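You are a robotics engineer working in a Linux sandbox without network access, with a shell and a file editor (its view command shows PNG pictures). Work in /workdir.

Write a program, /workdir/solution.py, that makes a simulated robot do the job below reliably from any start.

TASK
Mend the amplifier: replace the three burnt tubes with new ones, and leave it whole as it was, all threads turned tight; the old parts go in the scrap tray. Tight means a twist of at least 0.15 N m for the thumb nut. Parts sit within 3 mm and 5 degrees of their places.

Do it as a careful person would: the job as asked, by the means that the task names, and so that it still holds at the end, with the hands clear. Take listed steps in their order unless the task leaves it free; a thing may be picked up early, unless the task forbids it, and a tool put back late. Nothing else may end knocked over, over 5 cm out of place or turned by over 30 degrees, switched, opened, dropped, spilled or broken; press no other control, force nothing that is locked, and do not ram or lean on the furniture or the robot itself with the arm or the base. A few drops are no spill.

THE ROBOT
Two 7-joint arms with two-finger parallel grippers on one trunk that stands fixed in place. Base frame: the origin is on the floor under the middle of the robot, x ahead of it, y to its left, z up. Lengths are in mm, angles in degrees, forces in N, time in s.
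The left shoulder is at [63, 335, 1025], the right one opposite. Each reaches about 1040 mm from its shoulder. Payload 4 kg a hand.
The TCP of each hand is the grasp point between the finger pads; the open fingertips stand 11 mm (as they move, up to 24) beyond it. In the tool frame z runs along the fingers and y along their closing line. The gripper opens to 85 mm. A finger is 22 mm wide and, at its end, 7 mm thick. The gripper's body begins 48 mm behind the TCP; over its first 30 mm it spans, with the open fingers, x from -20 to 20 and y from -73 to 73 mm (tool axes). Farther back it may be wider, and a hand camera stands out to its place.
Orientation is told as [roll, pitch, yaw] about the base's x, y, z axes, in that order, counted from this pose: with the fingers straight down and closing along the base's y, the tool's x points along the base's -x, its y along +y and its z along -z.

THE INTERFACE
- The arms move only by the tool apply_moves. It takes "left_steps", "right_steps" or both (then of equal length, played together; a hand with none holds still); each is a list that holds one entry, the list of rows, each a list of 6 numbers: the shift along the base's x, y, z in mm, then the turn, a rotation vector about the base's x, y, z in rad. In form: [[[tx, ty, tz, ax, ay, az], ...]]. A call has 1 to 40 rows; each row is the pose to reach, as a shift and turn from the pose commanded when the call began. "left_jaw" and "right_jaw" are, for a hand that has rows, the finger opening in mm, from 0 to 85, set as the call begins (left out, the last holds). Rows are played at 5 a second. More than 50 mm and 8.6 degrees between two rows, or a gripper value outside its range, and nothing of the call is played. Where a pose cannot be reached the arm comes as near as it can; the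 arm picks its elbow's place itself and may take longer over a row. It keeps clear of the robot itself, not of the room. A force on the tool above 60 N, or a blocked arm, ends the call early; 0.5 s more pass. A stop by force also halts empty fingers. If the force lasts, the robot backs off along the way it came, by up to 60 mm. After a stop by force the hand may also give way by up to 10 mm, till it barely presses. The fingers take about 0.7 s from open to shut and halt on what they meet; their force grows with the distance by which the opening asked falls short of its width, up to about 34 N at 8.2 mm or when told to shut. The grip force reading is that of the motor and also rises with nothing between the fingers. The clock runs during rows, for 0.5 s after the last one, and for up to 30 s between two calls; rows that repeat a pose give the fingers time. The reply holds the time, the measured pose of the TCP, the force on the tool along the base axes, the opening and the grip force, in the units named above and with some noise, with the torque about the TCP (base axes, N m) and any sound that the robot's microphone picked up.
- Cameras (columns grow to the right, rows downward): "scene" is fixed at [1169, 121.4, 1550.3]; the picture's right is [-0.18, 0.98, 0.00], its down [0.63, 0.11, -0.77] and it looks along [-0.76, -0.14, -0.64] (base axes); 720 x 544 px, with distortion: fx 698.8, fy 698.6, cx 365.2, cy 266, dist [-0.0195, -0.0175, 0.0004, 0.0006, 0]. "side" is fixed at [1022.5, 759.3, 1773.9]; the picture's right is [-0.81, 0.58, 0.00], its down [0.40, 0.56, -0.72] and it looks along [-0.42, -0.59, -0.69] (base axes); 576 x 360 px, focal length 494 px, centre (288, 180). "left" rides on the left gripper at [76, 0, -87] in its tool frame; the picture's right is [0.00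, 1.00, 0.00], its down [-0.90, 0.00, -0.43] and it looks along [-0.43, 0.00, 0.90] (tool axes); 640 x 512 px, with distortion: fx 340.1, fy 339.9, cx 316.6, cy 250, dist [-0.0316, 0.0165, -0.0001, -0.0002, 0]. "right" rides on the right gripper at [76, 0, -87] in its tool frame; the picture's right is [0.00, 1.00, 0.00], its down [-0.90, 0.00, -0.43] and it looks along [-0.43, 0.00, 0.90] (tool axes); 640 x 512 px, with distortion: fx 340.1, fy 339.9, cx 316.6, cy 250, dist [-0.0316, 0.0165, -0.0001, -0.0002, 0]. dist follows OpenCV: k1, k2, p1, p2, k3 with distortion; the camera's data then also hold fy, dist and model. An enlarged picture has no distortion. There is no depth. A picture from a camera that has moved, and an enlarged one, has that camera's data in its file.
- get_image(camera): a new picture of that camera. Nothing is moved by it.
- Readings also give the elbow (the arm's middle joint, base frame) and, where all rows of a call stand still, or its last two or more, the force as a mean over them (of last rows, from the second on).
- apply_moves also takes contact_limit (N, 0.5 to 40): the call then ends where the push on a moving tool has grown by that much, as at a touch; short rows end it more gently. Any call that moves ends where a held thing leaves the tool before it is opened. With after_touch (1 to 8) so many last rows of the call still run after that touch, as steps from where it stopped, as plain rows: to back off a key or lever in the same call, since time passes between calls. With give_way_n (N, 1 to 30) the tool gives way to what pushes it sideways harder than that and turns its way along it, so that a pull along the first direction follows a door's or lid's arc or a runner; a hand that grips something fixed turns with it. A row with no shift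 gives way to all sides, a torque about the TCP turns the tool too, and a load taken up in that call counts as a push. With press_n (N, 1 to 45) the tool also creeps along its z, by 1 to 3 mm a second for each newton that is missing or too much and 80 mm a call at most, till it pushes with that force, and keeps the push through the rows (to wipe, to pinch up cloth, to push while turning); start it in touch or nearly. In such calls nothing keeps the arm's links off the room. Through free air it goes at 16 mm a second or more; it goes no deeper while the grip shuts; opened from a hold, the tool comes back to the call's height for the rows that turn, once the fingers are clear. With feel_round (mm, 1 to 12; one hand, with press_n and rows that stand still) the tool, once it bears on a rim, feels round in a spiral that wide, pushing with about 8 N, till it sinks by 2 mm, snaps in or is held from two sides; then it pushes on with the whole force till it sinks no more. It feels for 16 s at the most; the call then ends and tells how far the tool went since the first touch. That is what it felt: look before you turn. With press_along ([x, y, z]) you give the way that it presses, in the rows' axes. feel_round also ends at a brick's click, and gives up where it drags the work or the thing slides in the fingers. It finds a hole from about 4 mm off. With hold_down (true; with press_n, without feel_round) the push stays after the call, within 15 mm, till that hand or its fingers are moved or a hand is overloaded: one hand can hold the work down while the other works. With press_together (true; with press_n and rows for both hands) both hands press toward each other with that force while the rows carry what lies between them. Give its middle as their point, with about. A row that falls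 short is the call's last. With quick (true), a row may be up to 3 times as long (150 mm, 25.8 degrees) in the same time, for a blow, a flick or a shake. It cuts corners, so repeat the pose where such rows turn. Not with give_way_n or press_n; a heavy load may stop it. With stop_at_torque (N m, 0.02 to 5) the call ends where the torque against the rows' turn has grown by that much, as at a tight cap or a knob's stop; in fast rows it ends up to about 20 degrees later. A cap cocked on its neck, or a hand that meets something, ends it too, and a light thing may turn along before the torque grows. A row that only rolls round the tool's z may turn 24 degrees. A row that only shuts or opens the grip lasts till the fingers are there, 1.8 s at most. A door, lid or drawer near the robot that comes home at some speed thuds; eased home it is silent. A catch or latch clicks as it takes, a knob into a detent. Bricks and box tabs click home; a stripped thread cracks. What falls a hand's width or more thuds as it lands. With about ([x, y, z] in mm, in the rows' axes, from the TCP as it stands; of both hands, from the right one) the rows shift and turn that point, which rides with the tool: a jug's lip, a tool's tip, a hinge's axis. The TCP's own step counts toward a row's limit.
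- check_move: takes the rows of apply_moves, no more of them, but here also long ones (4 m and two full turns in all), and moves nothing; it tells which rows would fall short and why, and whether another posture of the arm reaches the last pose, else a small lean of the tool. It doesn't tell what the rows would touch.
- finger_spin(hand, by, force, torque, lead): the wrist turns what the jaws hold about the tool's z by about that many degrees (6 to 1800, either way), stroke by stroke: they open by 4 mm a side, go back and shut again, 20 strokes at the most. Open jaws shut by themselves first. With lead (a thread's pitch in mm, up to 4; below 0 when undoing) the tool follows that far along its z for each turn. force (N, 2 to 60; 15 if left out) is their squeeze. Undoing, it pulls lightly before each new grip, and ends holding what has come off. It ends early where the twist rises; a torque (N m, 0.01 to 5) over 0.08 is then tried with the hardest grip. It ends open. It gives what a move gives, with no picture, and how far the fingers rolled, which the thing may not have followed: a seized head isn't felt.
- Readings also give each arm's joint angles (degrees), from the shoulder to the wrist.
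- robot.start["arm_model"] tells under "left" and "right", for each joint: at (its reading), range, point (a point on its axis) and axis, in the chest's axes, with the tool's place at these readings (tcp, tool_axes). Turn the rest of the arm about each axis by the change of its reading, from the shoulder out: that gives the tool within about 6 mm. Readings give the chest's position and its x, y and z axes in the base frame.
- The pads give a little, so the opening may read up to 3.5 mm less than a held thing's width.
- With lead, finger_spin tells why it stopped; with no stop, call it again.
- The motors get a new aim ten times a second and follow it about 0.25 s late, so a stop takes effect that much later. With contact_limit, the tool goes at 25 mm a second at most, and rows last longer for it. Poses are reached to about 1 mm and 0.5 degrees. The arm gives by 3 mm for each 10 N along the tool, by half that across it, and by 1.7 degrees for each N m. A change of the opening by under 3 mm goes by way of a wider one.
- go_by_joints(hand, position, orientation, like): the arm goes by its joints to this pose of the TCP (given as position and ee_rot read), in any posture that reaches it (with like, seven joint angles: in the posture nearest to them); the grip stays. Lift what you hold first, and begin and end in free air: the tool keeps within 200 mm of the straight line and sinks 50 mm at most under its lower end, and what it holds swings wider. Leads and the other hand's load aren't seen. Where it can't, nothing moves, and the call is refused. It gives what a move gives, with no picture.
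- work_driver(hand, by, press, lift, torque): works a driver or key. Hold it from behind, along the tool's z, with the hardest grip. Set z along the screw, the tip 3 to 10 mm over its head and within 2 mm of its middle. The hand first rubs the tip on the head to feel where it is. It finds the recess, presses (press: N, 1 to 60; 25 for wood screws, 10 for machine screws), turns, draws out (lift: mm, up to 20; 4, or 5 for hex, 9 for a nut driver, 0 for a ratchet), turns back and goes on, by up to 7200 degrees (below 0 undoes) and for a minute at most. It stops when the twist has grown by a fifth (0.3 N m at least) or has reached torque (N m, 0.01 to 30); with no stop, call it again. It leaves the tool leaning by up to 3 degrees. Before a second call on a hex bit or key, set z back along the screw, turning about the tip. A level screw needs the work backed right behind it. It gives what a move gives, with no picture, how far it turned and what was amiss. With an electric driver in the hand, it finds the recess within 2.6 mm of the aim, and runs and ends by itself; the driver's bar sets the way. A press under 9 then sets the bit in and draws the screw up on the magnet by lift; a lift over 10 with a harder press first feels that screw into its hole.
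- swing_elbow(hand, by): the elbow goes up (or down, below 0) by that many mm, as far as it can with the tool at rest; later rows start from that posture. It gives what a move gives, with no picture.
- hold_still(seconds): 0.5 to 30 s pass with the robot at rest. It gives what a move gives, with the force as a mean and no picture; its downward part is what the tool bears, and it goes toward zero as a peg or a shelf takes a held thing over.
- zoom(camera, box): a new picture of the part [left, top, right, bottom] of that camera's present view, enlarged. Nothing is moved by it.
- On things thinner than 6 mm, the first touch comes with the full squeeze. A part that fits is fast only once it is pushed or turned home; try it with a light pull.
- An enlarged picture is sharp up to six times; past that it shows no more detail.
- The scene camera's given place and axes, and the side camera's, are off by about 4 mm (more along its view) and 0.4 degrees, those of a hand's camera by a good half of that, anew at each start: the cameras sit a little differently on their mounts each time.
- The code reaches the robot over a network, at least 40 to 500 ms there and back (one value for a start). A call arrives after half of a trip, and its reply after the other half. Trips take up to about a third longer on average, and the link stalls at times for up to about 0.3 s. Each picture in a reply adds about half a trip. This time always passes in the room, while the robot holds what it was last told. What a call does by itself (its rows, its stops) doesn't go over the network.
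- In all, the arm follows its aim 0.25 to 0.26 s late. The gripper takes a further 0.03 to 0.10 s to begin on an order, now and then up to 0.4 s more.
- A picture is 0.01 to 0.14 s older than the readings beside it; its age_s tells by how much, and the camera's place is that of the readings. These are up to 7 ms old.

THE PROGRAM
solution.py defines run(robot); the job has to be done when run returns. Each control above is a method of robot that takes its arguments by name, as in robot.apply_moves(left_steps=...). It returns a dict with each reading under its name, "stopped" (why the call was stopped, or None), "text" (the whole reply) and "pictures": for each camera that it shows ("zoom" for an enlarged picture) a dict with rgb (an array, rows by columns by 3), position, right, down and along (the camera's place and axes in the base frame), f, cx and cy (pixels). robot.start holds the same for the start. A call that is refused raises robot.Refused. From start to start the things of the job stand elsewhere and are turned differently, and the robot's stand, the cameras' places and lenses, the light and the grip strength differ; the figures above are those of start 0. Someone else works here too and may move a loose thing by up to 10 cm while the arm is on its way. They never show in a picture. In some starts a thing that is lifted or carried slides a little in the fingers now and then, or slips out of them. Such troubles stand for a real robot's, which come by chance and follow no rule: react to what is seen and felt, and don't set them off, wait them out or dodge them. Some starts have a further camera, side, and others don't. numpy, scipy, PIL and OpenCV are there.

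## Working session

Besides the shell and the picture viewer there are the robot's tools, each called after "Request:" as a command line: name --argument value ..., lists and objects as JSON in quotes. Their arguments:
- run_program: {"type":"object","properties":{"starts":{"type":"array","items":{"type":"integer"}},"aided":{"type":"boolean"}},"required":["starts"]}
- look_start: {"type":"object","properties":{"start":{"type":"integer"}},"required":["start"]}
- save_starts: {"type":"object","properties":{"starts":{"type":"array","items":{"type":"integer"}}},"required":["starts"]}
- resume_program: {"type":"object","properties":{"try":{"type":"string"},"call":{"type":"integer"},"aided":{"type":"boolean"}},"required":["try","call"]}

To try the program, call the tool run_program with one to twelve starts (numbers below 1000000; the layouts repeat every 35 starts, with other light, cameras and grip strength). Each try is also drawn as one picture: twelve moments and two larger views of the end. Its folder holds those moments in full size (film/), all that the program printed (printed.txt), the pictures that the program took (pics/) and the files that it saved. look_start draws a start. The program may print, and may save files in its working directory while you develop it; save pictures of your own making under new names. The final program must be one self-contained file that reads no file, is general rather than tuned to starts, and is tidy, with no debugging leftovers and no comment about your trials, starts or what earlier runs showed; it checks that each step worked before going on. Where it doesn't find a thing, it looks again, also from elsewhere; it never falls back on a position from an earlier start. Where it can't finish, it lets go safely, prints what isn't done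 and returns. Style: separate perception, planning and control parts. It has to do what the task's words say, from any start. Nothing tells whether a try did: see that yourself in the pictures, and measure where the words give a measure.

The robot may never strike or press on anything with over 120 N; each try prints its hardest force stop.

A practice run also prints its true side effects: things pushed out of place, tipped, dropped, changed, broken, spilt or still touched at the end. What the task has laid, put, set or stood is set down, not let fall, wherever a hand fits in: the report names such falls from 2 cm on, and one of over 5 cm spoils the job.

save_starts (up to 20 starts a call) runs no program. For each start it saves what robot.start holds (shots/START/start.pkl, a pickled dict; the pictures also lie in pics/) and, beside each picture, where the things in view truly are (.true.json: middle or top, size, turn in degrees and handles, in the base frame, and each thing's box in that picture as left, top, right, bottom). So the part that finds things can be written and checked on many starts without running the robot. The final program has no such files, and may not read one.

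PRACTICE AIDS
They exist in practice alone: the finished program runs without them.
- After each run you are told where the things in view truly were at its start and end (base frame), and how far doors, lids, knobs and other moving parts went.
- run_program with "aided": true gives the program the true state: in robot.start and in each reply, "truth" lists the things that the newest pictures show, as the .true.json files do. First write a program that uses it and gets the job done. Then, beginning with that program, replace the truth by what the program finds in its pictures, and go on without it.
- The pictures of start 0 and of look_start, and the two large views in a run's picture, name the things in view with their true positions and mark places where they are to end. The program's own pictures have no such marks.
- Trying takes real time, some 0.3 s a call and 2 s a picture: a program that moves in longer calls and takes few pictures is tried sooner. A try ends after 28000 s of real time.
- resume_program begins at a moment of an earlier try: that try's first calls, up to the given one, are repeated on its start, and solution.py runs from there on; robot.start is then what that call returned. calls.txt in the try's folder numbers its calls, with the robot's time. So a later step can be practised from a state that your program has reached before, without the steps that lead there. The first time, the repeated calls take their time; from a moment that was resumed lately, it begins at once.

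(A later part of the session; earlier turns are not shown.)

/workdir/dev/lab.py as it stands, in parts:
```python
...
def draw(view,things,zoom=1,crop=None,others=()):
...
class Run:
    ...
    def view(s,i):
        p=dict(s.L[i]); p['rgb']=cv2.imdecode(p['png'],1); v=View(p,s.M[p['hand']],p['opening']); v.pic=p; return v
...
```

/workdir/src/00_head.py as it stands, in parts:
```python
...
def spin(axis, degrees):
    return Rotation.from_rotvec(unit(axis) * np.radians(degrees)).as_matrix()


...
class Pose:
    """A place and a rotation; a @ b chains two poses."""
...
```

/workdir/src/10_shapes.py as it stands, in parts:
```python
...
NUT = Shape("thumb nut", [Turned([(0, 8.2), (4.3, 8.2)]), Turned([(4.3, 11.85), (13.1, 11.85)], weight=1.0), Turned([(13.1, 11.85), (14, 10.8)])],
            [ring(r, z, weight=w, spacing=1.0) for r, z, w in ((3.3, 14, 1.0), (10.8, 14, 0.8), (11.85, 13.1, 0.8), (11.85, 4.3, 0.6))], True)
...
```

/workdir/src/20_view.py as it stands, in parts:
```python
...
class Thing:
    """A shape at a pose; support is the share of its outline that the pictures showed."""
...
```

Request:
run_program --starts '[39,42,47,49,51,56,57,58,59,60]' --aided true

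```text
start 39: the program ran to its end; ended at 1283 s after 470 calls; force stops 0; side effects: none; picture: runs/020_start39/film.png
truly, at the start (base frame, mm): headphone amplifier middle [587.0, -86.0, 880.0], turned -85.0 degrees; tube guard middle [564.0, -89.0, 938.0], turned -85.0 degrees; tube middle [578.0, 308.0, 839.0], turned 52.0 degrees; tube middle [511.0, 177.0, 837.0], turned 150.0 degrees; tube middle [741.0, 107.0, 826.0], turned 178.0 degrees; tube middle [571.0, -170.0, 879.0], turned -85.0 degrees; thumb nut middle [564.0, -89.0, 951.0], turned -85.0 degrees; burnt tube middle [556.0, -7.0, 892.0], turned -85.0 degrees; burnt tube middle [560.0, -53.0, 890.0], turned -85.0 degrees; burnt tube middle [567.0, -128.0, 879.0], turned -85.0 degrees; tamp scrap top [568.0, -362.0, 804.0], turned -81.0 degrees; scrap tray middle [568.0, -362.0, 815.0], turned -81.0 degrees
truly, at the end (base frame, mm): headphone amplifier middle [587.0, -87.0, 880.0], turned -85.0 degrees; tube guard middle [564.0, -89.0, 938.0], turned -85.0 degrees; tube middle [556.0, -7.0, 892.0], turned -93.0 degrees; tube middle [560.0, -53.0, 890.0], turned 170.0 degrees; tube middle [567.0, -129.0, 879.0], turned -133.0 degrees; tube middle [571.0, -170.0, 879.0], turned -85.0 degrees; thumb nut middle [564.0, -89.0, 951.0], turned 62.0 degrees; burnt tube middle [517.0, -350.0, 820.0], turned -172.0 degrees; burnt tube middle [627.0, -373.0, 819.0], turned -179.0 degrees; burnt tube middle [572.0, -390.0, 815.0], turned -171.0 degrees; tamp scrap top [568.0, -362.0, 804.0], turned -81.0 degrees; scrap tray middle [568.0, -362.0, 815.0], turned -81.0 degrees
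truly, parts that move: test rig power switch turns from 0 (shut) to 24 (open) degrees: -0 at the start, -0 to -0 on the way, -0 at the end; test rig test button slides from 0 (shut) to 3 (open) mm: -0 at the start, -0 to -0 on the way, -0 at the end; test rig stop button slides from 0 (shut) to 3 (open) mm: -0 at the start, -0 to -0 on the way, -0 at the end; battery tester test button slides from 0 (shut) to 3 (open) mm: -0 at the start, -0 to -0 on the way, -0 at the end; tester cradle contact spring slides from 0 (shut) to 2 (open) mm: -0 at the start, -0 to -0 on the way, -0 at the end
The amplifier is mended.

start 42: the program ran to its end; ended at 1347 s after 468 calls; force stops 0; side effects: none; picture: runs/020_start42/film.png
truly, at the start (base frame, mm): headphone amplifier middle [620.0, -103.0, 880.0], turned -83.0 degrees; tube guard middle [597.0, -106.0, 938.0], turned -83.0 degrees; tube middle [701.0, 288.0, 839.0], turned -135.0 degrees; tube middle [747.0, 38.0, 837.0], turned -97.0 degrees; tube middle [589.0, 67.0, 826.0], turned 21.0 degrees; tube middle [607.0, -187.0, 879.0], turned -83.0 degrees; thumb nut middle [597.0, -106.0, 951.0], turned -83.0 degrees; burnt tube middle [586.0, -24.0, 892.0], turned -83.0 degrees; burnt tube middle [592.0, -70.0, 890.0], turned -83.0 degrees; burnt tube middle [602.0, -145.0, 879.0], turned -83.0 degrees; tamp scrap top [612.0, -358.0, 804.0], turned -81.0 degrees; scrap tray middle [612.0, -358.0, 815.0], turned -81.0 degrees
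truly, at the end (base frame, mm): headphone amplifier middle [620.0, -103.0, 880.0], turned -83.0 degrees; tube guard middle [596.0, -106.0, 938.0], turned -83.0 degrees; tube middle [586.0, -24.0, 892.0], turned -7.0 degrees; tube middle [592.0, -70.0, 890.0], turned 146.0 degrees; tube middle [602.0, -145.0, 879.0], turned 148.0 degrees; tube middle [607.0, -187.0, 879.0], turned -83.0 degrees; thumb nut middle [596.0, -106.0, 951.0], turned 61.0 degrees; burnt tube middle [664.0, -373.0, 820.0], turned 9.0 degrees; burnt tube middle [596.0, -413.0, 819.0], turned 91.0 degrees; burnt tube middle [599.0, -331.0, 814.0], turned -81.0 degrees; tamp scrap top [612.0, -358.0, 804.0], turned -81.0 degrees; scrap tray middle [612.0, -358.0, 815.0], turned -81.0 degrees
truly, parts that move: battery tester test button slides from 0 (shut) to 3 (open) mm: -0 at the start, -0 to -0 on the way, -0 at the end; tester cradle contact spring slides from 0 (shut) to 2 (open) mm: -0 at the start, -0 to -0 on the way, -0 at the end
The amplifier is mended.

start 47: the program ran to its end; ended at 1251 s after 464 calls; force stops 0; side effects: none; picture: runs/020_start47/film.png
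truly, at the start (base frame, mm): headphone amplifier middle [646.0, -27.0, 880.0], turned -83.0 degrees; tube guard middle [622.0, -30.0, 938.0], turned -83.0 degrees; tube middle [783.0, 227.0, 839.0], turned -22.0 degrees; tube middle [769.0, 20.0, 837.0], turned 5.0 degrees; tube middle [610.0, 162.0, 826.0], turned -63.0 degrees; tube middle [633.0, -112.0, 879.0], turned -83.0 degrees; thumb nut middle [622.0, -30.0, 951.0], turned -83.0 degrees; burnt tube middle [612.0, 51.0, 892.0], turned -83.0 degrees; burnt tube middle [618.0, 5.0, 890.0], turned -83.0 degrees; burnt tube middle [627.0, -70.0, 879.0], turned -83.0 degrees; tamp scrap top [705.0, -344.0, 804.0], turned -88.0 degrees; tube holder middle [734.0, 261.0, 813.0], turned -111.0 degrees
truly, at the end (base frame, mm): headphone amplifier middle [646.0, -27.0, 880.0], turned -83.0 degrees; tube guard middle [623.0, -31.0, 938.0], turned -83.0 degrees; tube middle [612.0, 51.0, 892.0], turned 30.0 degrees; tube middle [618.0, 5.0, 890.0], turned -108.0 degrees; tube middle [627.0, -70.0, 879.0], turned -56.0 degrees; tube middle [632.0, -112.0, 879.0], turned -83.0 degrees; thumb nut middle [622.0, -30.0, 951.0], turned 68.0 degrees; burnt tube middle [653.0, -347.0, 820.0], turned -175.0 degrees; burnt tube middle [758.0, -350.0, 819.0], turned -163.0 degrees; burnt tube middle [715.0, -357.0, 815.0], turned 5.0 degrees; tamp scrap top [705.0, -344.0, 804.0], turned -88.0 degrees; scrap tray middle [705.0, -344.0, 815.0], turned -88.0 degrees
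truly, parts that move: battery tester test button slides from 0 (shut) to 3 (open) mm: -0 at the start, -0 to -0 on the way, -0 at the end; tester cradle contact spring slides from 0 (shut) to 2 (open) mm: -0 at the start, -0 to -0 on the way, -0 at the end
The amplifier is mended.

start 49: the program ran to its end; ended at 1304 s after 501 calls; force stops 0; side effects: none; picture: runs/020_start49/film.png
truly, at the start (base frame, mm): headphone amplifier middle [634.0, -113.0, 880.0], turned -89.0 degrees; tube guard middle [610.0, -113.0, 938.0], turned -89.0 degrees; tube middle [722.0, 304.0, 839.0], turned 90.0 degrees; tube middle [783.0, 19.0, 837.0], turned 93.0 degrees; tube middle [758.0, 119.0, 826.0], turned 92.0 degrees; tube middle [612.0, -195.0, 879.0], turned -89.0 degrees; thumb nut middle [610.0, -113.0, 951.0], turned -89.0 degrees; burnt tube middle [609.0, -31.0, 892.0], turned -89.0 degrees; burnt tube middle [609.0, -77.0, 890.0], turned -89.0 degrees; burnt tube middle [611.0, -153.0, 879.0], turned -89.0 degrees; tamp scrap top [627.0, -370.0, 804.0], turned -86.0 degrees; tube holder middle [632.0, 174.0, 813.0], turned -97.0 degrees
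truly, at the end (base frame, mm): headphone amplifier middle [634.0, -113.0, 880.0], turned -89.0 degrees; tube guard middle [610.0, -113.0, 938.0], turned -89.0 degrees; tube middle [608.0, -31.0, 892.0], turned 106.0 degrees; tube middle [609.0, -77.0, 890.0], turned -11.0 degrees; tube middle [610.0, -153.0, 879.0], turned 136.0 degrees; tube middle [611.0, -195.0, 879.0], turned -89.0 degrees; thumb nut middle [610.0, -113.0, 951.0], turned -131.0 degrees; burnt tube middle [676.0, -388.0, 820.0], turned -5.0 degrees; burnt tube middle [621.0, -338.0, 819.0], turned 100.0 degrees; burnt tube middle [605.0, -400.0, 815.0], turned -177.0 degrees; tamp scrap top [627.0, -370.0, 804.0], turned -86.0 degrees; scrap tray middle [627.0, -370.0, 815.0], turned -86.0 degrees
truly, parts that move: test rig power switch turns from 0 (shut) to 24 (open) degrees: -0 at the start, -0 to -0 on the way, -0 at the end; battery tester test button slides from 0 (shut) to 3 (open) mm: -0 at the start, -0 to -0 on the way, -0 at the end; tester cradle contact spring slides from 0 (shut) to 2 (open) mm: -0 at the start, -0 to -0 on the way, -0 at the end
The amplifier is mended.

start 51: the program ran to its end; ended at 1337 s after 477 calls; force stops 0; side effects: none; picture: runs/020_start51/film.png
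truly, at the start (base frame, mm): headphone amplifier middle [630.0, -145.0, 880.0], turned -72.0 degrees; tube guard middle [607.0, -152.0, 938.0], turned -72.0 degrees; tube middle [573.0, 124.0, 839.0], turned -94.0 degrees; tube middle [742.0, 184.0, 837.0], turned -61.0 degrees; tube middle [586.0, 34.0, 826.0], turned -52.0 degrees; tube middle [632.0, -230.0, 879.0], turned -72.0 degrees; thumb nut middle [607.0, -152.0, 951.0], turned -72.0 degrees; burnt tube middle [583.0, -74.0, 892.0], turned -72.0 degrees; burnt tube middle [596.0, -118.0, 890.0], turned -72.0 degrees; burnt tube middle [620.0, -190.0, 879.0], turned -72.0 degrees; tamp scrap top [620.0, -430.0, 804.0], turned -101.0 degrees; tube holder middle [657.0, 130.0, 813.0], turned -89.0 degrees
truly, at the end (base frame, mm): headphone amplifier middle [630.0, -145.0, 880.0], turned -72.0 degrees; tube guard middle [608.0, -153.0, 938.0], turned -72.0 degrees; tube middle [582.0, -74.0, 892.0], turned -16.0 degrees; tube middle [596.0, -118.0, 890.0], turned -163.0 degrees; tube middle [619.0, -190.0, 879.0], turned 85.0 degrees; tube middle [632.0, -230.0, 879.0], turned -72.0 degrees; thumb nut middle [607.0, -152.0, 951.0], turned 87.0 degrees; burnt tube middle [611.0, -481.0, 820.0], turned 86.0 degrees; burnt tube middle [627.0, -425.0, 819.0], turned 79.0 degrees; burnt tube middle [597.0, -380.0, 814.0], turned 78.0 degrees; tamp scrap top [621.0, -431.0, 804.0], turned -102.0 degrees; scrap tray middle [621.0, -431.0, 815.0], turned -102.0 degrees
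truly, parts that move: test rig power switch turns from 0 (shut) to 24 (open) degrees: -0 at the start, -0 to -0 on the way, -0 at the end; test rig test button slides from 0 (shut) to 3 (open) mm: -0 at the start, -0 to -0 on the way, -0 at the end; battery tester test button slides from 0 (shut) to 3 (open) mm: -0 at the start, -0 to -0 on the way, -0 at the end; tester cradle contact spring slides from 0 (shut) to 2 (open) mm: -0 at the start, -0 to -0 on the way, -0 at the end
The amplifier is mended.

start 56: the program ran to its end; ended at 1370 s after 451 calls; force stops 0; side effects: none; picture: runs/020_start56/film.png
truly, at the start (base frame, mm): headphone amplifier middle [557.0, -51.0, 880.0], turned -88.0 degrees; tube guard middle [533.0, -52.0, 938.0], turned -88.0 degrees; tube middle [636.0, 334.0, 839.0], turned -178.0 degrees; tube middle [690.0, 321.0, 837.0], turned 173.0 degrees; tube middle [528.0, 183.0, 840.0], turned 4.0 degrees; tube middle [535.0, -134.0, 879.0], turned -88.0 degrees; thumb nut middle [533.0, -52.0, 951.0], turned -88.0 degrees; burnt tube middle [530.0, 30.0, 892.0], turned -88.0 degrees; burnt tube middle [532.0, -16.0, 890.0], turned -88.0 degrees; burnt tube middle [534.0, -92.0, 879.0], turned -88.0 degrees; tamp scrap top [557.0, -302.0, 804.0], turned -84.0 degrees; tube holder middle [533.0, 248.0, 813.0], turned -80.0 degrees; scrap tray middle [557.0, -302.0, 815.0], turned -84.0 degrees; rechargeable battery middle [745.0, 134.0, 811.0], turned -90.0 degrees; memory stick middle [741.0, -146.0, 807.0], turned -90.0 degrees; rechargeable battery middle [746.0, 68.0, 811.0], turned -89.0 degrees
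truly, at the end (base frame, mm): headphone amplifier middle [557.0, -51.0, 880.0], turned -88.0 degrees; tube guard middle [532.0, -52.0, 938.0], turned -88.0 degrees; tube middle [530.0, 30.0, 892.0], turned -146.0 degrees; tube middle [532.0, -16.0, 890.0], turned 115.0 degrees; tube middle [534.0, -92.0, 879.0], turned -160.0 degrees; tube middle [535.0, -134.0, 879.0], turned -88.0 degrees; thumb nut middle [533.0, -52.0, 951.0], turned 62.0 degrees; burnt tube middle [504.0, -331.0, 820.0], turned -29.0 degrees; burnt tube middle [605.0, -320.0, 819.0], turned 180.0 degrees; burnt tube middle [518.0, -261.0, 814.0], turned 95.0 degrees; tamp scrap top [557.0, -302.0, 804.0], turned -84.0 degrees; scrap tray middle [557.0, -302.0, 815.0], turned -84.0 degrees; sponge middle [770.0, 630.0, 816.0], turned -180.0 degrees; tube holder middle [533.0, 248.0, 813.0], turned -80.0 degrees
truly, parts that move: test rig test button slides from 0 (shut) to 3 (open) mm: -0 at the start, -0 to -0 on the way, -0 at the end; test rig power switch turns from 0 (shut) to 24 (open) degrees: -0 at the start, -0 to -0 on the way, -0 at the end; test rig stop button slides from 0 (shut) to 3 (open) mm: -0 at the start, -0 to -0 on the way, -0 at the end; battery tester test button slides from 0 (shut) to 3 (open) mm: -0 at the start, -0 to -0 on the way, -0 at the end; tester cradle contact spring slides from 0 (shut) to 2 (open) mm: -0 at the start, -0 to -0 on the way, -0 at the end
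The amplifier is mended.

start 57: the program ran to its end; ended at 1316 s after 472 calls; force stops 0; side effects: none; picture: runs/020_start57/film.png
truly, at the start (base frame, mm): headphone amplifier middle [552.0, -13.0, 880.0], turned -83.0 degrees; tube guard middle [529.0, -16.0, 938.0], turned -83.0 degrees; tube middle [614.0, 414.0, 839.0], turned 87.0 degrees; tube middle [684.0, 117.0, 837.0], turned -27.0 degrees; tube middle [528.0, 283.0, 826.0], turned -100.0 degrees; tube middle [539.0, -98.0, 879.0], turned -83.0 degrees; thumb nut middle [529.0, -16.0, 951.0], turned -83.0 degrees; burnt tube middle [518.0, 65.0, 892.0], turned -83.0 degrees; burnt tube middle [524.0, 19.0, 890.0], turned -83.0 degrees; burnt tube middle [534.0, -56.0, 879.0], turned -83.0 degrees; tamp scrap top [586.0, -260.0, 804.0], turned -88.0 degrees; scrap tray middle [586.0, -260.0, 815.0], turned -88.0 degrees
truly, at the end (base frame, mm): headphone amplifier middle [552.0, -13.0, 880.0], turned -83.0 degrees; tube guard middle [529.0, -17.0, 938.0], turned -82.0 degrees; tube middle [518.0, 65.0, 892.0], turned -56.0 degrees; tube middle [524.0, 19.0, 890.0], turned -170.0 degrees; tube middle [534.0, -56.0, 879.0], turned 99.0 degrees; tube middle [539.0, -98.0, 879.0], turned -83.0 degrees; thumb nut middle [528.0, -16.0, 951.0], turned -142.0 degrees; burnt tube middle [532.0, -286.0, 820.0], turned -6.0 degrees; burnt tube middle [595.0, -299.0, 819.0], turned -67.0 degrees; burnt tube middle [577.0, -215.0, 814.0], turned 92.0 degrees; tamp scrap top [586.0, -260.0, 804.0], turned -89.0 degrees; sponge middle [770.0, 680.0, 816.0], turned 180.0 degrees; scrap tray middle [586.0, -260.0, 815.0], turned -89.0 degrees; tube holder middle [634.0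, 281.0, 813.0], turned -91.0 degrees
truly, parts that move: test rig test button slides from 0 (shut) to 3 (open) mm: -0 at the start, -0 to -0 on the way, -0 at the end; test rig stop button slides from 0 (shut) to 3 (open) mm: -0 at the start, -0 to -0 on the way, -0 at the end; test rig power switch turns from 0 (shut) to 24 (open) degrees: -0 at the start, -0 to -0 on the way, -0 at the end; battery tester test button slides from 0 (shut) to 3 (open) mm: -0 at the start, -0 to -0 on the way, -0 at the end; tester cradle contact spring slides from 0 (shut) to 2 (open) mm: -0 at the start, -0 to -0 on the way, -0 at the end
The amplifier is mended.

start 58: the program ran to its end; ended at 1379 s after 476 calls; force stops 0; side effects: none; picture: runs/020_start58/film.png
truly, at the start (base frame, mm): headphone amplifier middle [624.0, 11.0, 880.0], turned -103.0 degrees; tube guard middle [601.0, 16.0, 938.0], turned -103.0 degrees; tube middle [588.0, 383.0, 839.0], turned -112.0 degrees; tube middle [747.0, 208.0, 837.0], turned 32.0 degrees; tube middle [557.0, 205.0, 826.0], turned -159.0 degrees; tube middle [582.0, -64.0, 879.0], turned -103.0 degrees; thumb nut middle [600.0, 16.0, 951.0], turned -103.0 degrees; burnt tube middle [619.0, 96.0, 892.0], turned -103.0 degrees; burnt tube middle [608.0, 51.0, 890.0], turned -103.0 degrees; burnt tube middle [592.0, -23.0, 879.0], turned -103.0 degrees; tamp scrap top [656.0, -274.0, 804.0], turned -87.0 degrees; tube holder middle [667.0, 274.0, 813.0], turned -88.0 degrees
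truly, at the end (base frame, mm): headphone amplifier middle [624.0, 11.0, 880.0], turned -103.0 degrees; tube guard middle [600.0, 15.0, 938.0], turned -103.0 degrees; tube middle [619.0, 96.0, 892.0], turned -95.0 degrees; tube middle [608.0, 51.0, 890.0], turned -116.0 degrees; tube middle [592.0, -23.0, 879.0], turned -141.0 degrees; tube middle [582.0, -64.0, 879.0], turned -103.0 degrees; thumb nut middle [600.0, 16.0, 951.0], turned 46.0 degrees; burnt tube middle [633.0, -235.0, 819.0], turned -99.0 degrees; burnt tube middle [660.0, -327.0, 819.0], turned 90.0 degrees; burnt tube middle [625.0, -279.0, 814.0], turned 92.0 degrees; tamp scrap top [656.0, -274.0, 804.0], turned -87.0 degrees
truly, parts that move: test rig power switch turns from 0 (shut) to 24 (open) degrees: -0 at the start, -0 to -0 on the way, -0 at the end; test rig test button slides from 0 (shut) to 3 (open) mm: -0 at the start, -0 to -0 on the way, -0 at the end; battery tester test button slides from 0 (shut) to 3 (open) mm: -0 at the start, -0 to -0 on the way, -0 at the end; tester cradle contact spring slides from 0 (shut) to 2 (open) mm: -0 at the start, -0 to -0 on the way, -0 at the end
The amplifier is mended.

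start 59: the program ran to its end; ended at 1258 s after 469 calls; force stops 0; side effects: none; picture: runs/020_start59/film.png
truly, at the start (base frame, mm): headphone amplifier middle [630.0, -153.0, 880.0], turned -97.0 degrees; tube guard middle [606.0, -151.0, 938.0], turned -97.0 degrees; tube middle [764.0, 142.0, 839.0], turned 51.0 degrees; tube middle [734.0, 236.0, 837.0], turned -128.0 degrees; tube middle [756.0, 92.0, 826.0], turned -55.0 degrees; tube middle [597.0, -232.0, 879.0], turned -97.0 degrees; thumb nut middle [606.0, -150.0, 951.0], turned -97.0 degrees; burnt tube middle [616.0, -69.0, 892.0], turned -97.0 degrees; burnt tube middle [611.0, -115.0, 890.0], turned -97.0 degrees; burnt tube middle [602.0, -190.0, 879.0], turned -97.0 degrees; tamp scrap top [625.0, -441.0, 804.0], turned -85.0 degrees
truly, at the end (base frame, mm): headphone amplifier middle [630.0, -153.0, 880.0], turned -97.0 degrees; tube guard middle [606.0, -151.0, 938.0], turned -97.0 degrees; tube middle [616.0, -69.0, 892.0], turned -40.0 degrees; tube middle [610.0, -115.0, 890.0], turned 135.0 degrees; tube middle [602.0, -190.0, 879.0], turned -4.0 degrees; tube middle [597.0, -232.0, 879.0], turned -97.0 degrees; thumb nut middle [606.0, -150.0, 951.0], turned -34.0 degrees; burnt tube middle [672.0, -434.0, 820.0], turned -5.0 degrees; burnt tube middle [608.0, -509.0, 818.0], turned 95.0 degrees; burnt tube middle [590.0, -409.0, 814.0], turned -82.0 degrees; tamp scrap top [626.0, -441.0, 804.0], turned -85.0 degrees; scrap tray middle [626.0, -441.0, 815.0], turned -85.0 degrees
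truly, parts that move: test rig power switch turns from 0 (shut) to 24 (open) degrees: -0 at the start, -0 to -0 on the way, -0 at the end; test rig test button slides from 0 (shut) to 3 (open) mm: -0 at the start, -0 to -0 on the way, -0 at the end; battery tester test button slides from 0 (shut) to 3 (open) mm: -0 at the start, -0 to -0 on the way, -0 at the end; tester cradle contact spring slides from 0 (shut) to 2 (open) mm: -0 at the start, -0 to -0 on the way, -0 at the end
The amplifier is mended.

start 60: the program ran to its end; ended at 1070 s after 434 calls; force stops 0; side effects: none; picture: runs/020_start60/film.png
truly, at the start (base frame, mm): headphone amplifier middle [558.0, -17.0, 880.0], turned -87.0 degrees; tube guard middle [534.0, -18.0, 938.0], turned -87.0 degrees; tube middle [523.0, 282.0, 839.0], turned 154.0 degrees; tube middle [580.0, 155.0, 837.0], turned -5.0 degrees; tube middle [694.0, 291.0, 826.0], turned 14.0 degrees; tube middle [538.0, -100.0, 879.0], turned -87.0 degrees; thumb nut middle [534.0, -18.0, 951.0], turned -87.0 degrees; burnt tube middle [530.0, 63.0, 892.0], turned -87.0 degrees; burnt tube middle [532.0, 17.0, 890.0], turned -87.0 degrees; burnt tube middle [536.0, -58.0, 879.0], turned -87.0 degrees; tamp scrap top [558.0, -291.0, 804.0], turned -92.0 degrees; scrap tray middle [558.0, -291.0, 815.0], turned -92.0 degrees
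truly, at the end (base frame, mm): headphone amplifier middle [558.0, -17.0, 880.0], turned -87.0 degrees; tube guard middle [535.0, -18.0, 938.0], turned -87.0 degrees; tube middle [530.0, 63.0, 892.0], turned 7.0 degrees; tube middle [532.0, 17.0, 890.0], turned -61.0 degrees; tube middle [536.0, -58.0, 879.0], turned 33.0 degrees; tube middle [538.0, -100.0, 879.0], turned -87.0 degrees; thumb nut middle [625.0, 27.0, 858.0], turned 40.0 degrees; burnt tube middle [504.0, -312.0, 820.0], turned -7.0 degrees; burnt tube middle [565.0, -244.0, 819.0], turned 85.0 degrees; burnt tube middle [579.0, -326.0, 814.0], turned 177.0 degrees; tamp scrap top [558.0, -291.0, 804.0], turned -92.0 degrees; scrap tray middle [558.0, -291.0, 815.0], turned -92.0 degrees; tube holder middle [641.0, 296.0, 813.0], turned -75.0 degrees; sponge middle [770.0, 680.0, 816.0], turned 180.0 degrees
truly, parts that move: test rig test button slides from 0 (shut) to 3 (open) mm: -0 at the start, -0 to -0 on the way, -0 at the end; test rig stop button slides from 0 (shut) to 3 (open) mm: -0 at the start, -0 to -0 on the way, -0 at the end; test rig power switch turns from 0 (shut) to 24 (open) degrees: -0 at the start, -0 to -0 on the way, -0 at the end; battery tester test button slides from 0 (shut) to 3 (open) mm: -0 at the start, -0 to -0 on the way, -0 at the end; tester cradle contact spring slides from 0 (shut) to 2 (open) mm: -0 at the start, -0 to -0 on the way, -0 at the end
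Not done:
screw the thumb nut tight: no way was found to take hold of the thumb nut
```

```bash
cd /workdir; for d in runs/020_*; do echo "== $d"; grep -h "TROUBLE\|FAILED\|SHORT\|thud" $d/log.txt | cut -c1-220 | uniq; done; grep -n "" runs/020_start60/log.txt | cut -c1-230 | sed -n '10,26p'; tail -32 runs/020_start60/log.txt | cut -c1-230
```

```text
== runs/020_start39
== runs/020_start42
== runs/020_start47
== runs/020_start49
== runs/020_start51
== runs/020_start56
== runs/020_start57
== runs/020_start58
719   SHORT right [ 625.2 -293.   966. ] [ 637.3 -308.4  992.9] (33.27462887165259, 149.2968170679506) [ 37.3  60.6  97.2  98.4  89.9 -98.9 -91.8] time_s: 719.1 | left_position: [460.5, 560.4, 1105.0] | left_ee_rot: [-0.
719 TROUBLE Trouble the right arm did not get to its place: the arm fell short ['scrap', 'review_tray', 'around', 'reaches', 'travel', 'go']
== runs/020_start59
== runs/020_start60
1038    apply_moves left ['heard: thud'] stopped in row 10 (left hand): the held thing left the tool; the commanded pose is now the measured one [ 588.7  -15.1 1008.5] 0.0
1040 TROUBLE Astray the thumb nut is not where it should be ['travel', 'go', 'glide', 'play']
1063 TROUBLE Trouble no way was found to take hold of the thumb nut ['attempt', 'put_on_nut', 'start_nut', 'carry']
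1063 FAILED screw the thumb nut tight: no way was found to take hold of the thumb nut
10:129 STEP take off the thumb nut
11:129  plan 2s thumb nut 14 arm1 lean0 c0.0+2.0 jaw42 tilt0
12:159  confirm#28 <thumb nut [534.8 -18.7 951.2] tilt0 b3.1 s0.61 ERR[ 0.8 -0.7  0.2] tilt0> moved [ 0. -0.  0.]
13:167  at thumb nut left [535.1 -18.1 969.7] [ 45.  42.  20.  61. -13.  79. 149.]
14:248    finger_spin left ['fingers rolled: -1030.0']  [535.4 -18.6 973.5] 36.9
15:320    finger_spin left ['fingers rolled: -730.0']  [535.6 -18.8 977.1] 36.9
16:373    finger_spin left ['fingers rolled: -540.0'] it has come off its thread and is still held [534.1 -18.9 984.7] 24.0
17:386  confirm#29 <amplifier [558.1 -17.1 880.1] tilt0 b3.1 s0.34 ERR[ 0.6 -0.1  0.1] tilt0> moved [ 0.3  0.3 -0. ]
18:386  inhand#30 <thumb nut [602.5 -14.9 887.4] tilt0 b-176.8 s0.42 ERR[2.5 0.1 2.4] tilt0> foot [ 0.6 -0.   0.6] ang0.0 prior ERR[1.8 0.1 3. ] tilt0
19:386  over thumb nut left [602.4 -14.7 876.7] tilt0 c2.6 jaw33 op24.0 [ 34.  52.   4.  49.  -3.  78. -34.]
20:395  lowered [-0.3  0.5  3.5]
21:395  release thumb nut [-0.2  0.6  3.5] [ 0.6 -0.7 -0.1]
22:399 STEP take off the guard
23:399  plan 1s guard 2 arm1 lean25 c1.0+0.2 jaw70 tilt25
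24:404  confirm#31 <guard [534.9 -18.3 938.6] tilt0 b3.1 s0.56 ERR[ 0.9 -0.3  0.6] tilt0> moved [-0.2  0.1 -0. ]
25:412  at guard left [534.9 -14.2 947.6] [  8.  37. -29.  83.  -5.  50.  60.]
26:419  confirm#32 <amplifier [557.4 -17.1 880.2] tilt0 b3.1 s0.39 ERR[-0.1 -0.   0.2] tilt0> moved [-0.6  0.1  0.1]
964 STEP put the guard back
964  plan 0s guard 1 arm1 lean25 c1.0+0.4 jaw70 tilt25
968  confirm#78 <guard [605.6 -14.5 903.3] tilt0 b-4.5 s0.62 ERR[0.6 0.5 1.3] tilt0> moved [-1.3  0.  -0.1]
976  at guard left [605.2  -9.4 912.1] [  8.  49. -26.  66.  -4.  59.  72.]
983  confirm#79 <amplifier [556.1 -17.7 880.3] tilt0 b3.4 s0.53 ERR[-1.4 -0.6  0.3] tilt0> moved [-1.9 -0.7 -0. ]
983  inhand#80 <guard [533.7 -18.8 970.3] tilt0 b2.5 s0.39 ERR[0.7 1.2 0.3] tilt1> foot [0.5 0.1 0.1] ang0.2 prior ERR[0.8 1.7 0.2] tilt1
983  over guard left [532.9 -14.3 947.8] tilt25 c0.2 jaw70 op52.0 [  9.  35. -27.  80.  -8.  54.  62.]
994  lowered [ 0.2  0.3 19.4]
999    apply_moves left ['the left tool went since the first touch: [2.2, 1.7, -19.0]'] stopped in row 2 (left hand): it sank and bears again, or is held from two sides; the commanded pose is now th [535.5 -12.6 948. ] 52.0
1001  release guard [2.6 1.7 0.2] [ 0.5  0.  -0.1]
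1017  measure#83 <guard [535.3 -18.4 938.5] tilt1 b3.0 s0.57 ERR[ 0.3 -0.4  0.5] tilt0> local [  2.3   0.5 143.7] 1.5
1017 STEP screw the thumb nut tight
1017  plan 4s thumb nut 1 arm1 lean0 c0.0+3.0 jaw33 tilt0
1024  confirm#83 <thumb nut [600.  -14.2 857.4] tilt0 b-176.6 s0.55 ERR[-0.  -0.2 -0.6] tilt0> moved [-1.   0.8  0.1]
1030  at thumb nut left [599.8 -14.4 876.2] [ 34.  53.   3.  54.  -2.  73. -35.]
1038    apply_moves left ['heard: thud'] stopped in row 10 (left hand): the held thing left the tool; the commanded pose is now the measured one [ 588.7  -15.1 1008.5] 0.0
1040 TROUBLE Astray the thumb nut is not where it should be ['travel', 'go', 'glide', 'play']
1063  find#87 1s thumb nut <thumb nut [626.   27.  857.4] tilt180 b-0.0 s0.53 ERR[ 1.  -0.  -0.6] tilt180>
1063  plan 0s thumb nut 1 None
1063 TROUBLE Trouble no way was found to take hold of the thumb nut ['attempt', 'put_on_nut', 'start_nut', 'carry']
1063  plan 0s thumb nut 1 None
1063 TROUBLE Trouble no way was found to take hold of the thumb nut ['attempt', 'put_on_nut', 'start_nut', 'carry']
1063  plan 0s thumb nut 1 None
1063 TROUBLE Trouble no way was found to take hold of the thumb nut ['attempt', 'put_on_nut', 'start_nut', 'carry']
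1063  plan 0s thumb nut 1 None
1063 TROUBLE Trouble no way was found to take hold of the thumb nut ['attempt', 'put_on_nut', 'start_nut', 'carry']
1063  plan 0s thumb nut 1 None
1063 TROUBLE Trouble no way was found to take hold of the thumb nut ['attempt', 'put_on_nut', 'start_nut', 'carry']
1063 FAILED screw the thumb nut tight: no way was found to take hold of the thumb nut
1063 STEP take the right hand clear
1063 STEP take the left hand clear
1070 END cpu 123.644573906
```

```bash
cd /workdir && grep -B8 -A10 SHORT runs/020_start58/log.txt | cut -c1-330; grep -n "" runs/020_start58/calls.txt | awk -F'[ :]+' '1' | sed -n '1,3p' | cut -c1-300; grep -n "7[01][0-9]\.[0-9]" runs/020_start58/calls.txt | cut -c1-260 | head -20
```

```text
667    apply_moves right ['heard: pop']  [592.1 -24.7 933.7] 20.6
674  confirm#48 <scrap tray [ 655.1 -275.5  814.2] tilt0 b2.9 s0.67 ERR[-0.9 -1.5 -0.8] tilt0> moved [-0.2 -0.1  0.1]
674  inhand#49 <burnt preamp tube [ 700.6 -274.4  904.6] tilt40 b93.3 s0.33 ERR[-0.4 -0.4  2.6] tilt42> foot [ 0.8  0.  -0.5] ang1.7 prior ERR[-0.   0.4  1.3] tilt42
687  confirm#50 <scrap tray [ 656.6 -275.1  814.2] tilt0 b2.9 s0.65 ERR[ 0.6 -1.1 -0.8] tilt0> moved [ 1.4  0.5 -0. ]
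687  inhand#51 <burnt preamp tube [ 628.3 -277.8  900. ] tilt52 b-177.3 s0.32 ERR[-2.7  0.2  0. ] tilt51> foot [0. 0. 0.] ang0.0 prior ERR[-2.7  0.2  0.1] tilt51
687  over burnt preamp tube right [ 613.3 -277.6  839. ] tilt55 c20.2 jaw30 op20.6 [ 57.  54.  77. 135.  42. -56.  96.]
700  lowered [0.1 0.6 0.1]
700  release burnt preamp tube [0.1 0.7 0. ] [ 0.6 -0.4  0.7]
719   SHORT right [ 625.2 -293.   966. ] [ 637.3 -308.4  992.9] (33.27462887165259, 149.2968170679506) [ 37.3  60.6  97.2  98.4  89.9 -98.9 -91.8] time_s: 719.1 | left_position: [460.5, 560.4, 1105.0] | left_ee_rot: [-0.4, 0.1, 49.9] | left_ft_force: [0.0, -0.5, 0.1] | left_ft_torque: [0.02, -0.02, -0.05] | left_opening: 46.4 | 
719 TROUBLE Trouble the right arm did not get to its place: the arm fell short ['scrap', 'review_tray', 'around', 'reaches', 'travel', 'go']
729   CHECK right hand would fall short: row 3, 4, 5 (row 3: joint 6, 7 at its end (1 is at the shoulder); short by 12.0 mm and 18.0 degrees; another posture of the arm reaches the last pose)
740  find#55 4s burnt rectifier tube <burnt rectifier tube [ 632.6 -235.5  818.4] tilt90 b-178.6 s0.50 ERR[-0.4 -0.5 -0.6] tilt92>
740  find#55 3s burnt power tube <burnt power tube [ 659.8 -327.5  817.6] tilt91 b-178.1 s0.59 ERR[-0.2 -0.5 -1.4] tilt92>
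740  find#55 2s burnt preamp tube <burnt preamp tube [ 625.3 -279.8  812.7] tilt88 b-178.8 s0.54 ERR[ 0.3 -0.8 -1.3] tilt90>
740 STEP put in the new rectifier tube
775  find#58 2s new rectifier tube <new rectifier tube [587.8 382.4 838.4] tilt0 b-0.0 s0.62 ERR[-0.2 -0.6 -0.6] tilt0>
775  plan 1s new rectifier tube 1 arm1 lean12 c0.0+0.0 jaw47 tilt12
775  plan 1s new rectifier tube 1 arm1 lean12 c0.0+0.0 jaw47 tilt12
782  confirm#58 <new rectifier tube [587.9 382.5 838.4] tilt0 b-0.0 s0.57 ERR[-0.1 -0.5 -0.6] tilt0> moved [0.1 0.1 0. ]
1:1 0.3 s check_move
2:2 4.4 s apply_moves
3:3 4.8 s check_move
229:229 700.4 s hold_still
230:230 701.9 s apply_moves
231:231 704.2 s apply_moves
232:232 704.6 s check_move
233:233 710.5 s apply_moves
234:234 713.5 s apply_moves
235:235 719.1 s apply_moves
236:236 719.5 s check_move
```

```bash
cd /workdir && for d in runs/020_*; do grep -h "find#.* burnt" $d/log.txt | sed 's/> <.*/>+/' | awk '{printf "%s ", $0 ~ /s0\.[0-9]+/ ? substr($0, match($0,/ s0\.[0-9]+/)+2, 4) : "none"}'; echo; done; grep -h "confirm.*scrap tray" runs/020_*/log.txt | sed 's/.* s0/s0/' | cut -c1-40 | tr '\n' ';'; echo; grep -h "measure" runs/020_*/log.txt | sed 's/.*<//' | awk '{print}' | cut -c1-150 | sort | awk 'NR%3==0'
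```

```text
0.53 0.55 0.54 0.57 0.57 0.56 
0.51 0.53 0.56 0.53 0.57 0.54 
0.52 0.54 0.50 0.50 0.47 0.50 
0.51 0.50 0.53 0.48 0.53 0.51 
0.55 0.51 0.59 0.52 0.59 0.57 
0.53 0.52 0.57 0.54 0.59 0.55 
0.47 0.49 0.53 0.49 0.52 0.47 
0.50 0.50 0.58 0.50 0.59 0.54 
0.51 0.53 0.55 0.51 0.58 0.51 
0.50 0.53 0.59 0.51 0.57 0.57 
s0.67 ERR[-0.3 -0.1  0.8] tilt0> moved [;s0.64 ERR[-0.3 -1.2  0.7] tilt0> moved [;s0.70 ERR[-0.1 -1.2  0.5] tilt0> moved [;s0.63 ERR[-1.3 -2.6  0.7] tilt0> moved [;s0.65 ERR[-1.9 -2.1  0.9] tilt0> moved [;s0.68 ERR[-1.9 -2.1  0.8] tilt0> moved [;s0.69 ERR[-1.7 -1.7  0.8] tilt0> moved [;s0.71 ERR[-0.6 -2.   0.2] tilt0> moved [;s0.67 ERR[-0.8 -1.7  0.3] tilt0> moved [;s0.69 ERR[-0.4 -2.   0.4] tilt0> moved [;s0.61 ERR[-1.  -1.   0.7] tilt0> moved [;s0.69 ERR[-1.8 -0.5  0.6] tilt0> moved [;s0.74 ERR[-0.8 -0.8  0.5] tilt0> moved [;s0.65 ERR[-0.6 -1.1 -0. ] tilt0> moved [;s0.65 ERR[-0.6 -1.2 -0.1] tilt0> moved [;s0.73 ERR[-0.7 -1.2  0.1] tilt0> moved [;s0.71 ERR[-1.  -1.7  0.4] tilt0> moved [;s0.75 ERR[-0.9 -1.6  0.4] tilt0> moved [;s0.66 ERR[-1.8 -1.3  0.3] tilt0> moved [;s0.65 ERR[-1.4 -2.   1.3] tilt0> moved [;s0.67 ERR[-1.8 -1.1  1.2] tilt0> moved [;s0.67 ERR[-1.8 -0.8  1.2] tilt0> moved [;s0.67 ERR[-0.4 -1.4 -1.1] tilt0> moved [;s0.71 ERR[-0.1 -1.5 -0.8] tilt0> moved [;s0.67 ERR[-0.9 -1.5 -0.8] tilt0> moved [;s0.65 ERR[ 0.6 -1.1 -0.8] tilt0> moved [;s0.62 ERR[-1.  -1.   0.6] tilt0> moved [;s0.71 ERR[-1.7 -0.9  0.7] tilt0> moved [;s0.67 ERR[-2.  -1.   0.8] tilt0> moved [;s0.72 ERR[ 0.1 -0.9  0.4] tilt0> moved [;s0.70 ERR[-0.1 -0.9  0.5] tilt0> moved [;s0.70 ERR[-0.  -0.8  0.6] tilt0> moved [;
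1238    apply_moves right [] stopped in row 2 (right hand): the torque grew by the amount asked; the commanded pose is now the measured one [ 606.2 -1
1294    apply_moves left [] stopped in row 3 (left hand): the torque grew by the amount asked; the commanded pose is now the measured one [527.1 -16.7
1340    apply_moves left [] stopped in row 3 (left hand): the torque grew by the amount asked; the commanded pose is now the measured one [531.4 -52. 
guard [ 604.8 -150.3  939.4] tilt2 b-6.6 s0.58 ERR[-1.2  0.7  1.4] tilt0> local [ -0.3  -0.4 144.2] 1.5
guard [528.7 -16.9 939.1] tilt1 b7.6 s0.50 ERR[-0.3  0.1  1.1] tilt0> local [  1.5  -0.7 143.1] 1.2
guard [563.4 -89.2 939.3] tilt2 b5.4 s0.62 ERR[-0.6 -0.2  1.3] tilt0> local [  1.2  -0.6 144. ] 1.6
new power tube [ 596.3 -118.5  890.9] tilt0 b-87.3 s0.65 ERR[ 0.3 -0.5  0.9] tilt0> local [-0.4 35.9 53.7] 0.2
new power tube [530.8 -15.8 891. ] tilt0 b-133.3 s0.65 ERR[-1.2  0.2  1. ] tilt0> local [-0.3 35.8 53.3] 0.3
new power tube [591.1 -70.6 891.6] tilt0 b-112.6 s0.64 ERR[-0.9 -0.6  1.6] tilt0> local [-0.2 36.  53.5] 0.1
new power tube [618.    4.7 890.7] tilt0 b-113.0 s0.62 ERR[-0.  -0.3  0.7] tilt0> local [ 0.2 36.  53.2] 0.1
new preamp tube [ 600.8 -146.3  879.5] tilt0 b67.4 s0.45 ERR[-1.2 -1.3  0.5] tilt0> local [ -0.5 -40.3  52.4] 0.4
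new preamp tube [533.1 -56.3 879.3] tilt1 b52.3 s0.47 ERR[-0.9 -0.3  0.3] tilt0> local [  0.3 -39.3  51.6] 1.2
new preamp tube [591.4 -23.4 878. ] tilt0 b32.2 s0.49 ERR[-0.6 -0.4 -1. ] tilt0> local [ -0.4 -40.2  52.6] 0.2
new rectifier tube [529.5  30.3 893. ] tilt0 b61.7 s0.61 ERR[-0.5  0.3  1. ] tilt0> local [-0.3 82.2 53.3] 0.5
new rectifier tube [582.4 -74.6 892.4] tilt0 b77.7 s0.62 ERR[ 0.4 -0.6  0.4] tilt0> local [-0.5 81.6 53.2] 0.2
new rectifier tube [612.2  50.1 892.1] tilt0 b67.0 s0.60 ERR[ 0.2 -0.9  0.1] tilt0> local [-0.1 81.8 52.7] 0.3
thumb nut [ 595.7 -106.6  951.9] tilt0 b7.3 s0.63 ERR[-0.3 -0.6  0.9] tilt0> local [  0.8  -0.3 144. ] 0.3
thumb nut [ 609.2 -113.3  951.7] tilt1 b0.8 s0.59 ERR[-0.8 -0.3  0.7] tilt0> local [ -0.4  -0.5 143.9] 0.5
thumb nut [563.3 -88.6 951.8] tilt0 b5.4 s0.63 ERR[-0.7  0.4  0.8] tilt0> local [  0.2   0.6 144.2] 0.1
```

```bash
cd /workdir && cat > dev/v3.py <<'E'
exec(open('/workdir/dev/lab.py').read())
r=Run('020_start60'); ims=[]
n=Thing(NUT,Pose([626,27,864.4],spin([0,1,0],180)))
for i in (84,85,86):
    v=r.view(i); ims.append(cv2.resize(draw(v,[]),(560,448)))
for i in (84,85,86):
    v=r.view(i); ims.append(cv2.resize(draw(v,[n],2,2.0),(560,448)))
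cv2.imwrite('/workdir/m.png',np.vstack([np.hstack(ims[k:k+3]) for k in range(0,len(ims),3)])[...,::-1])
E
python dev/v3.py
```

```text
(no output)
```

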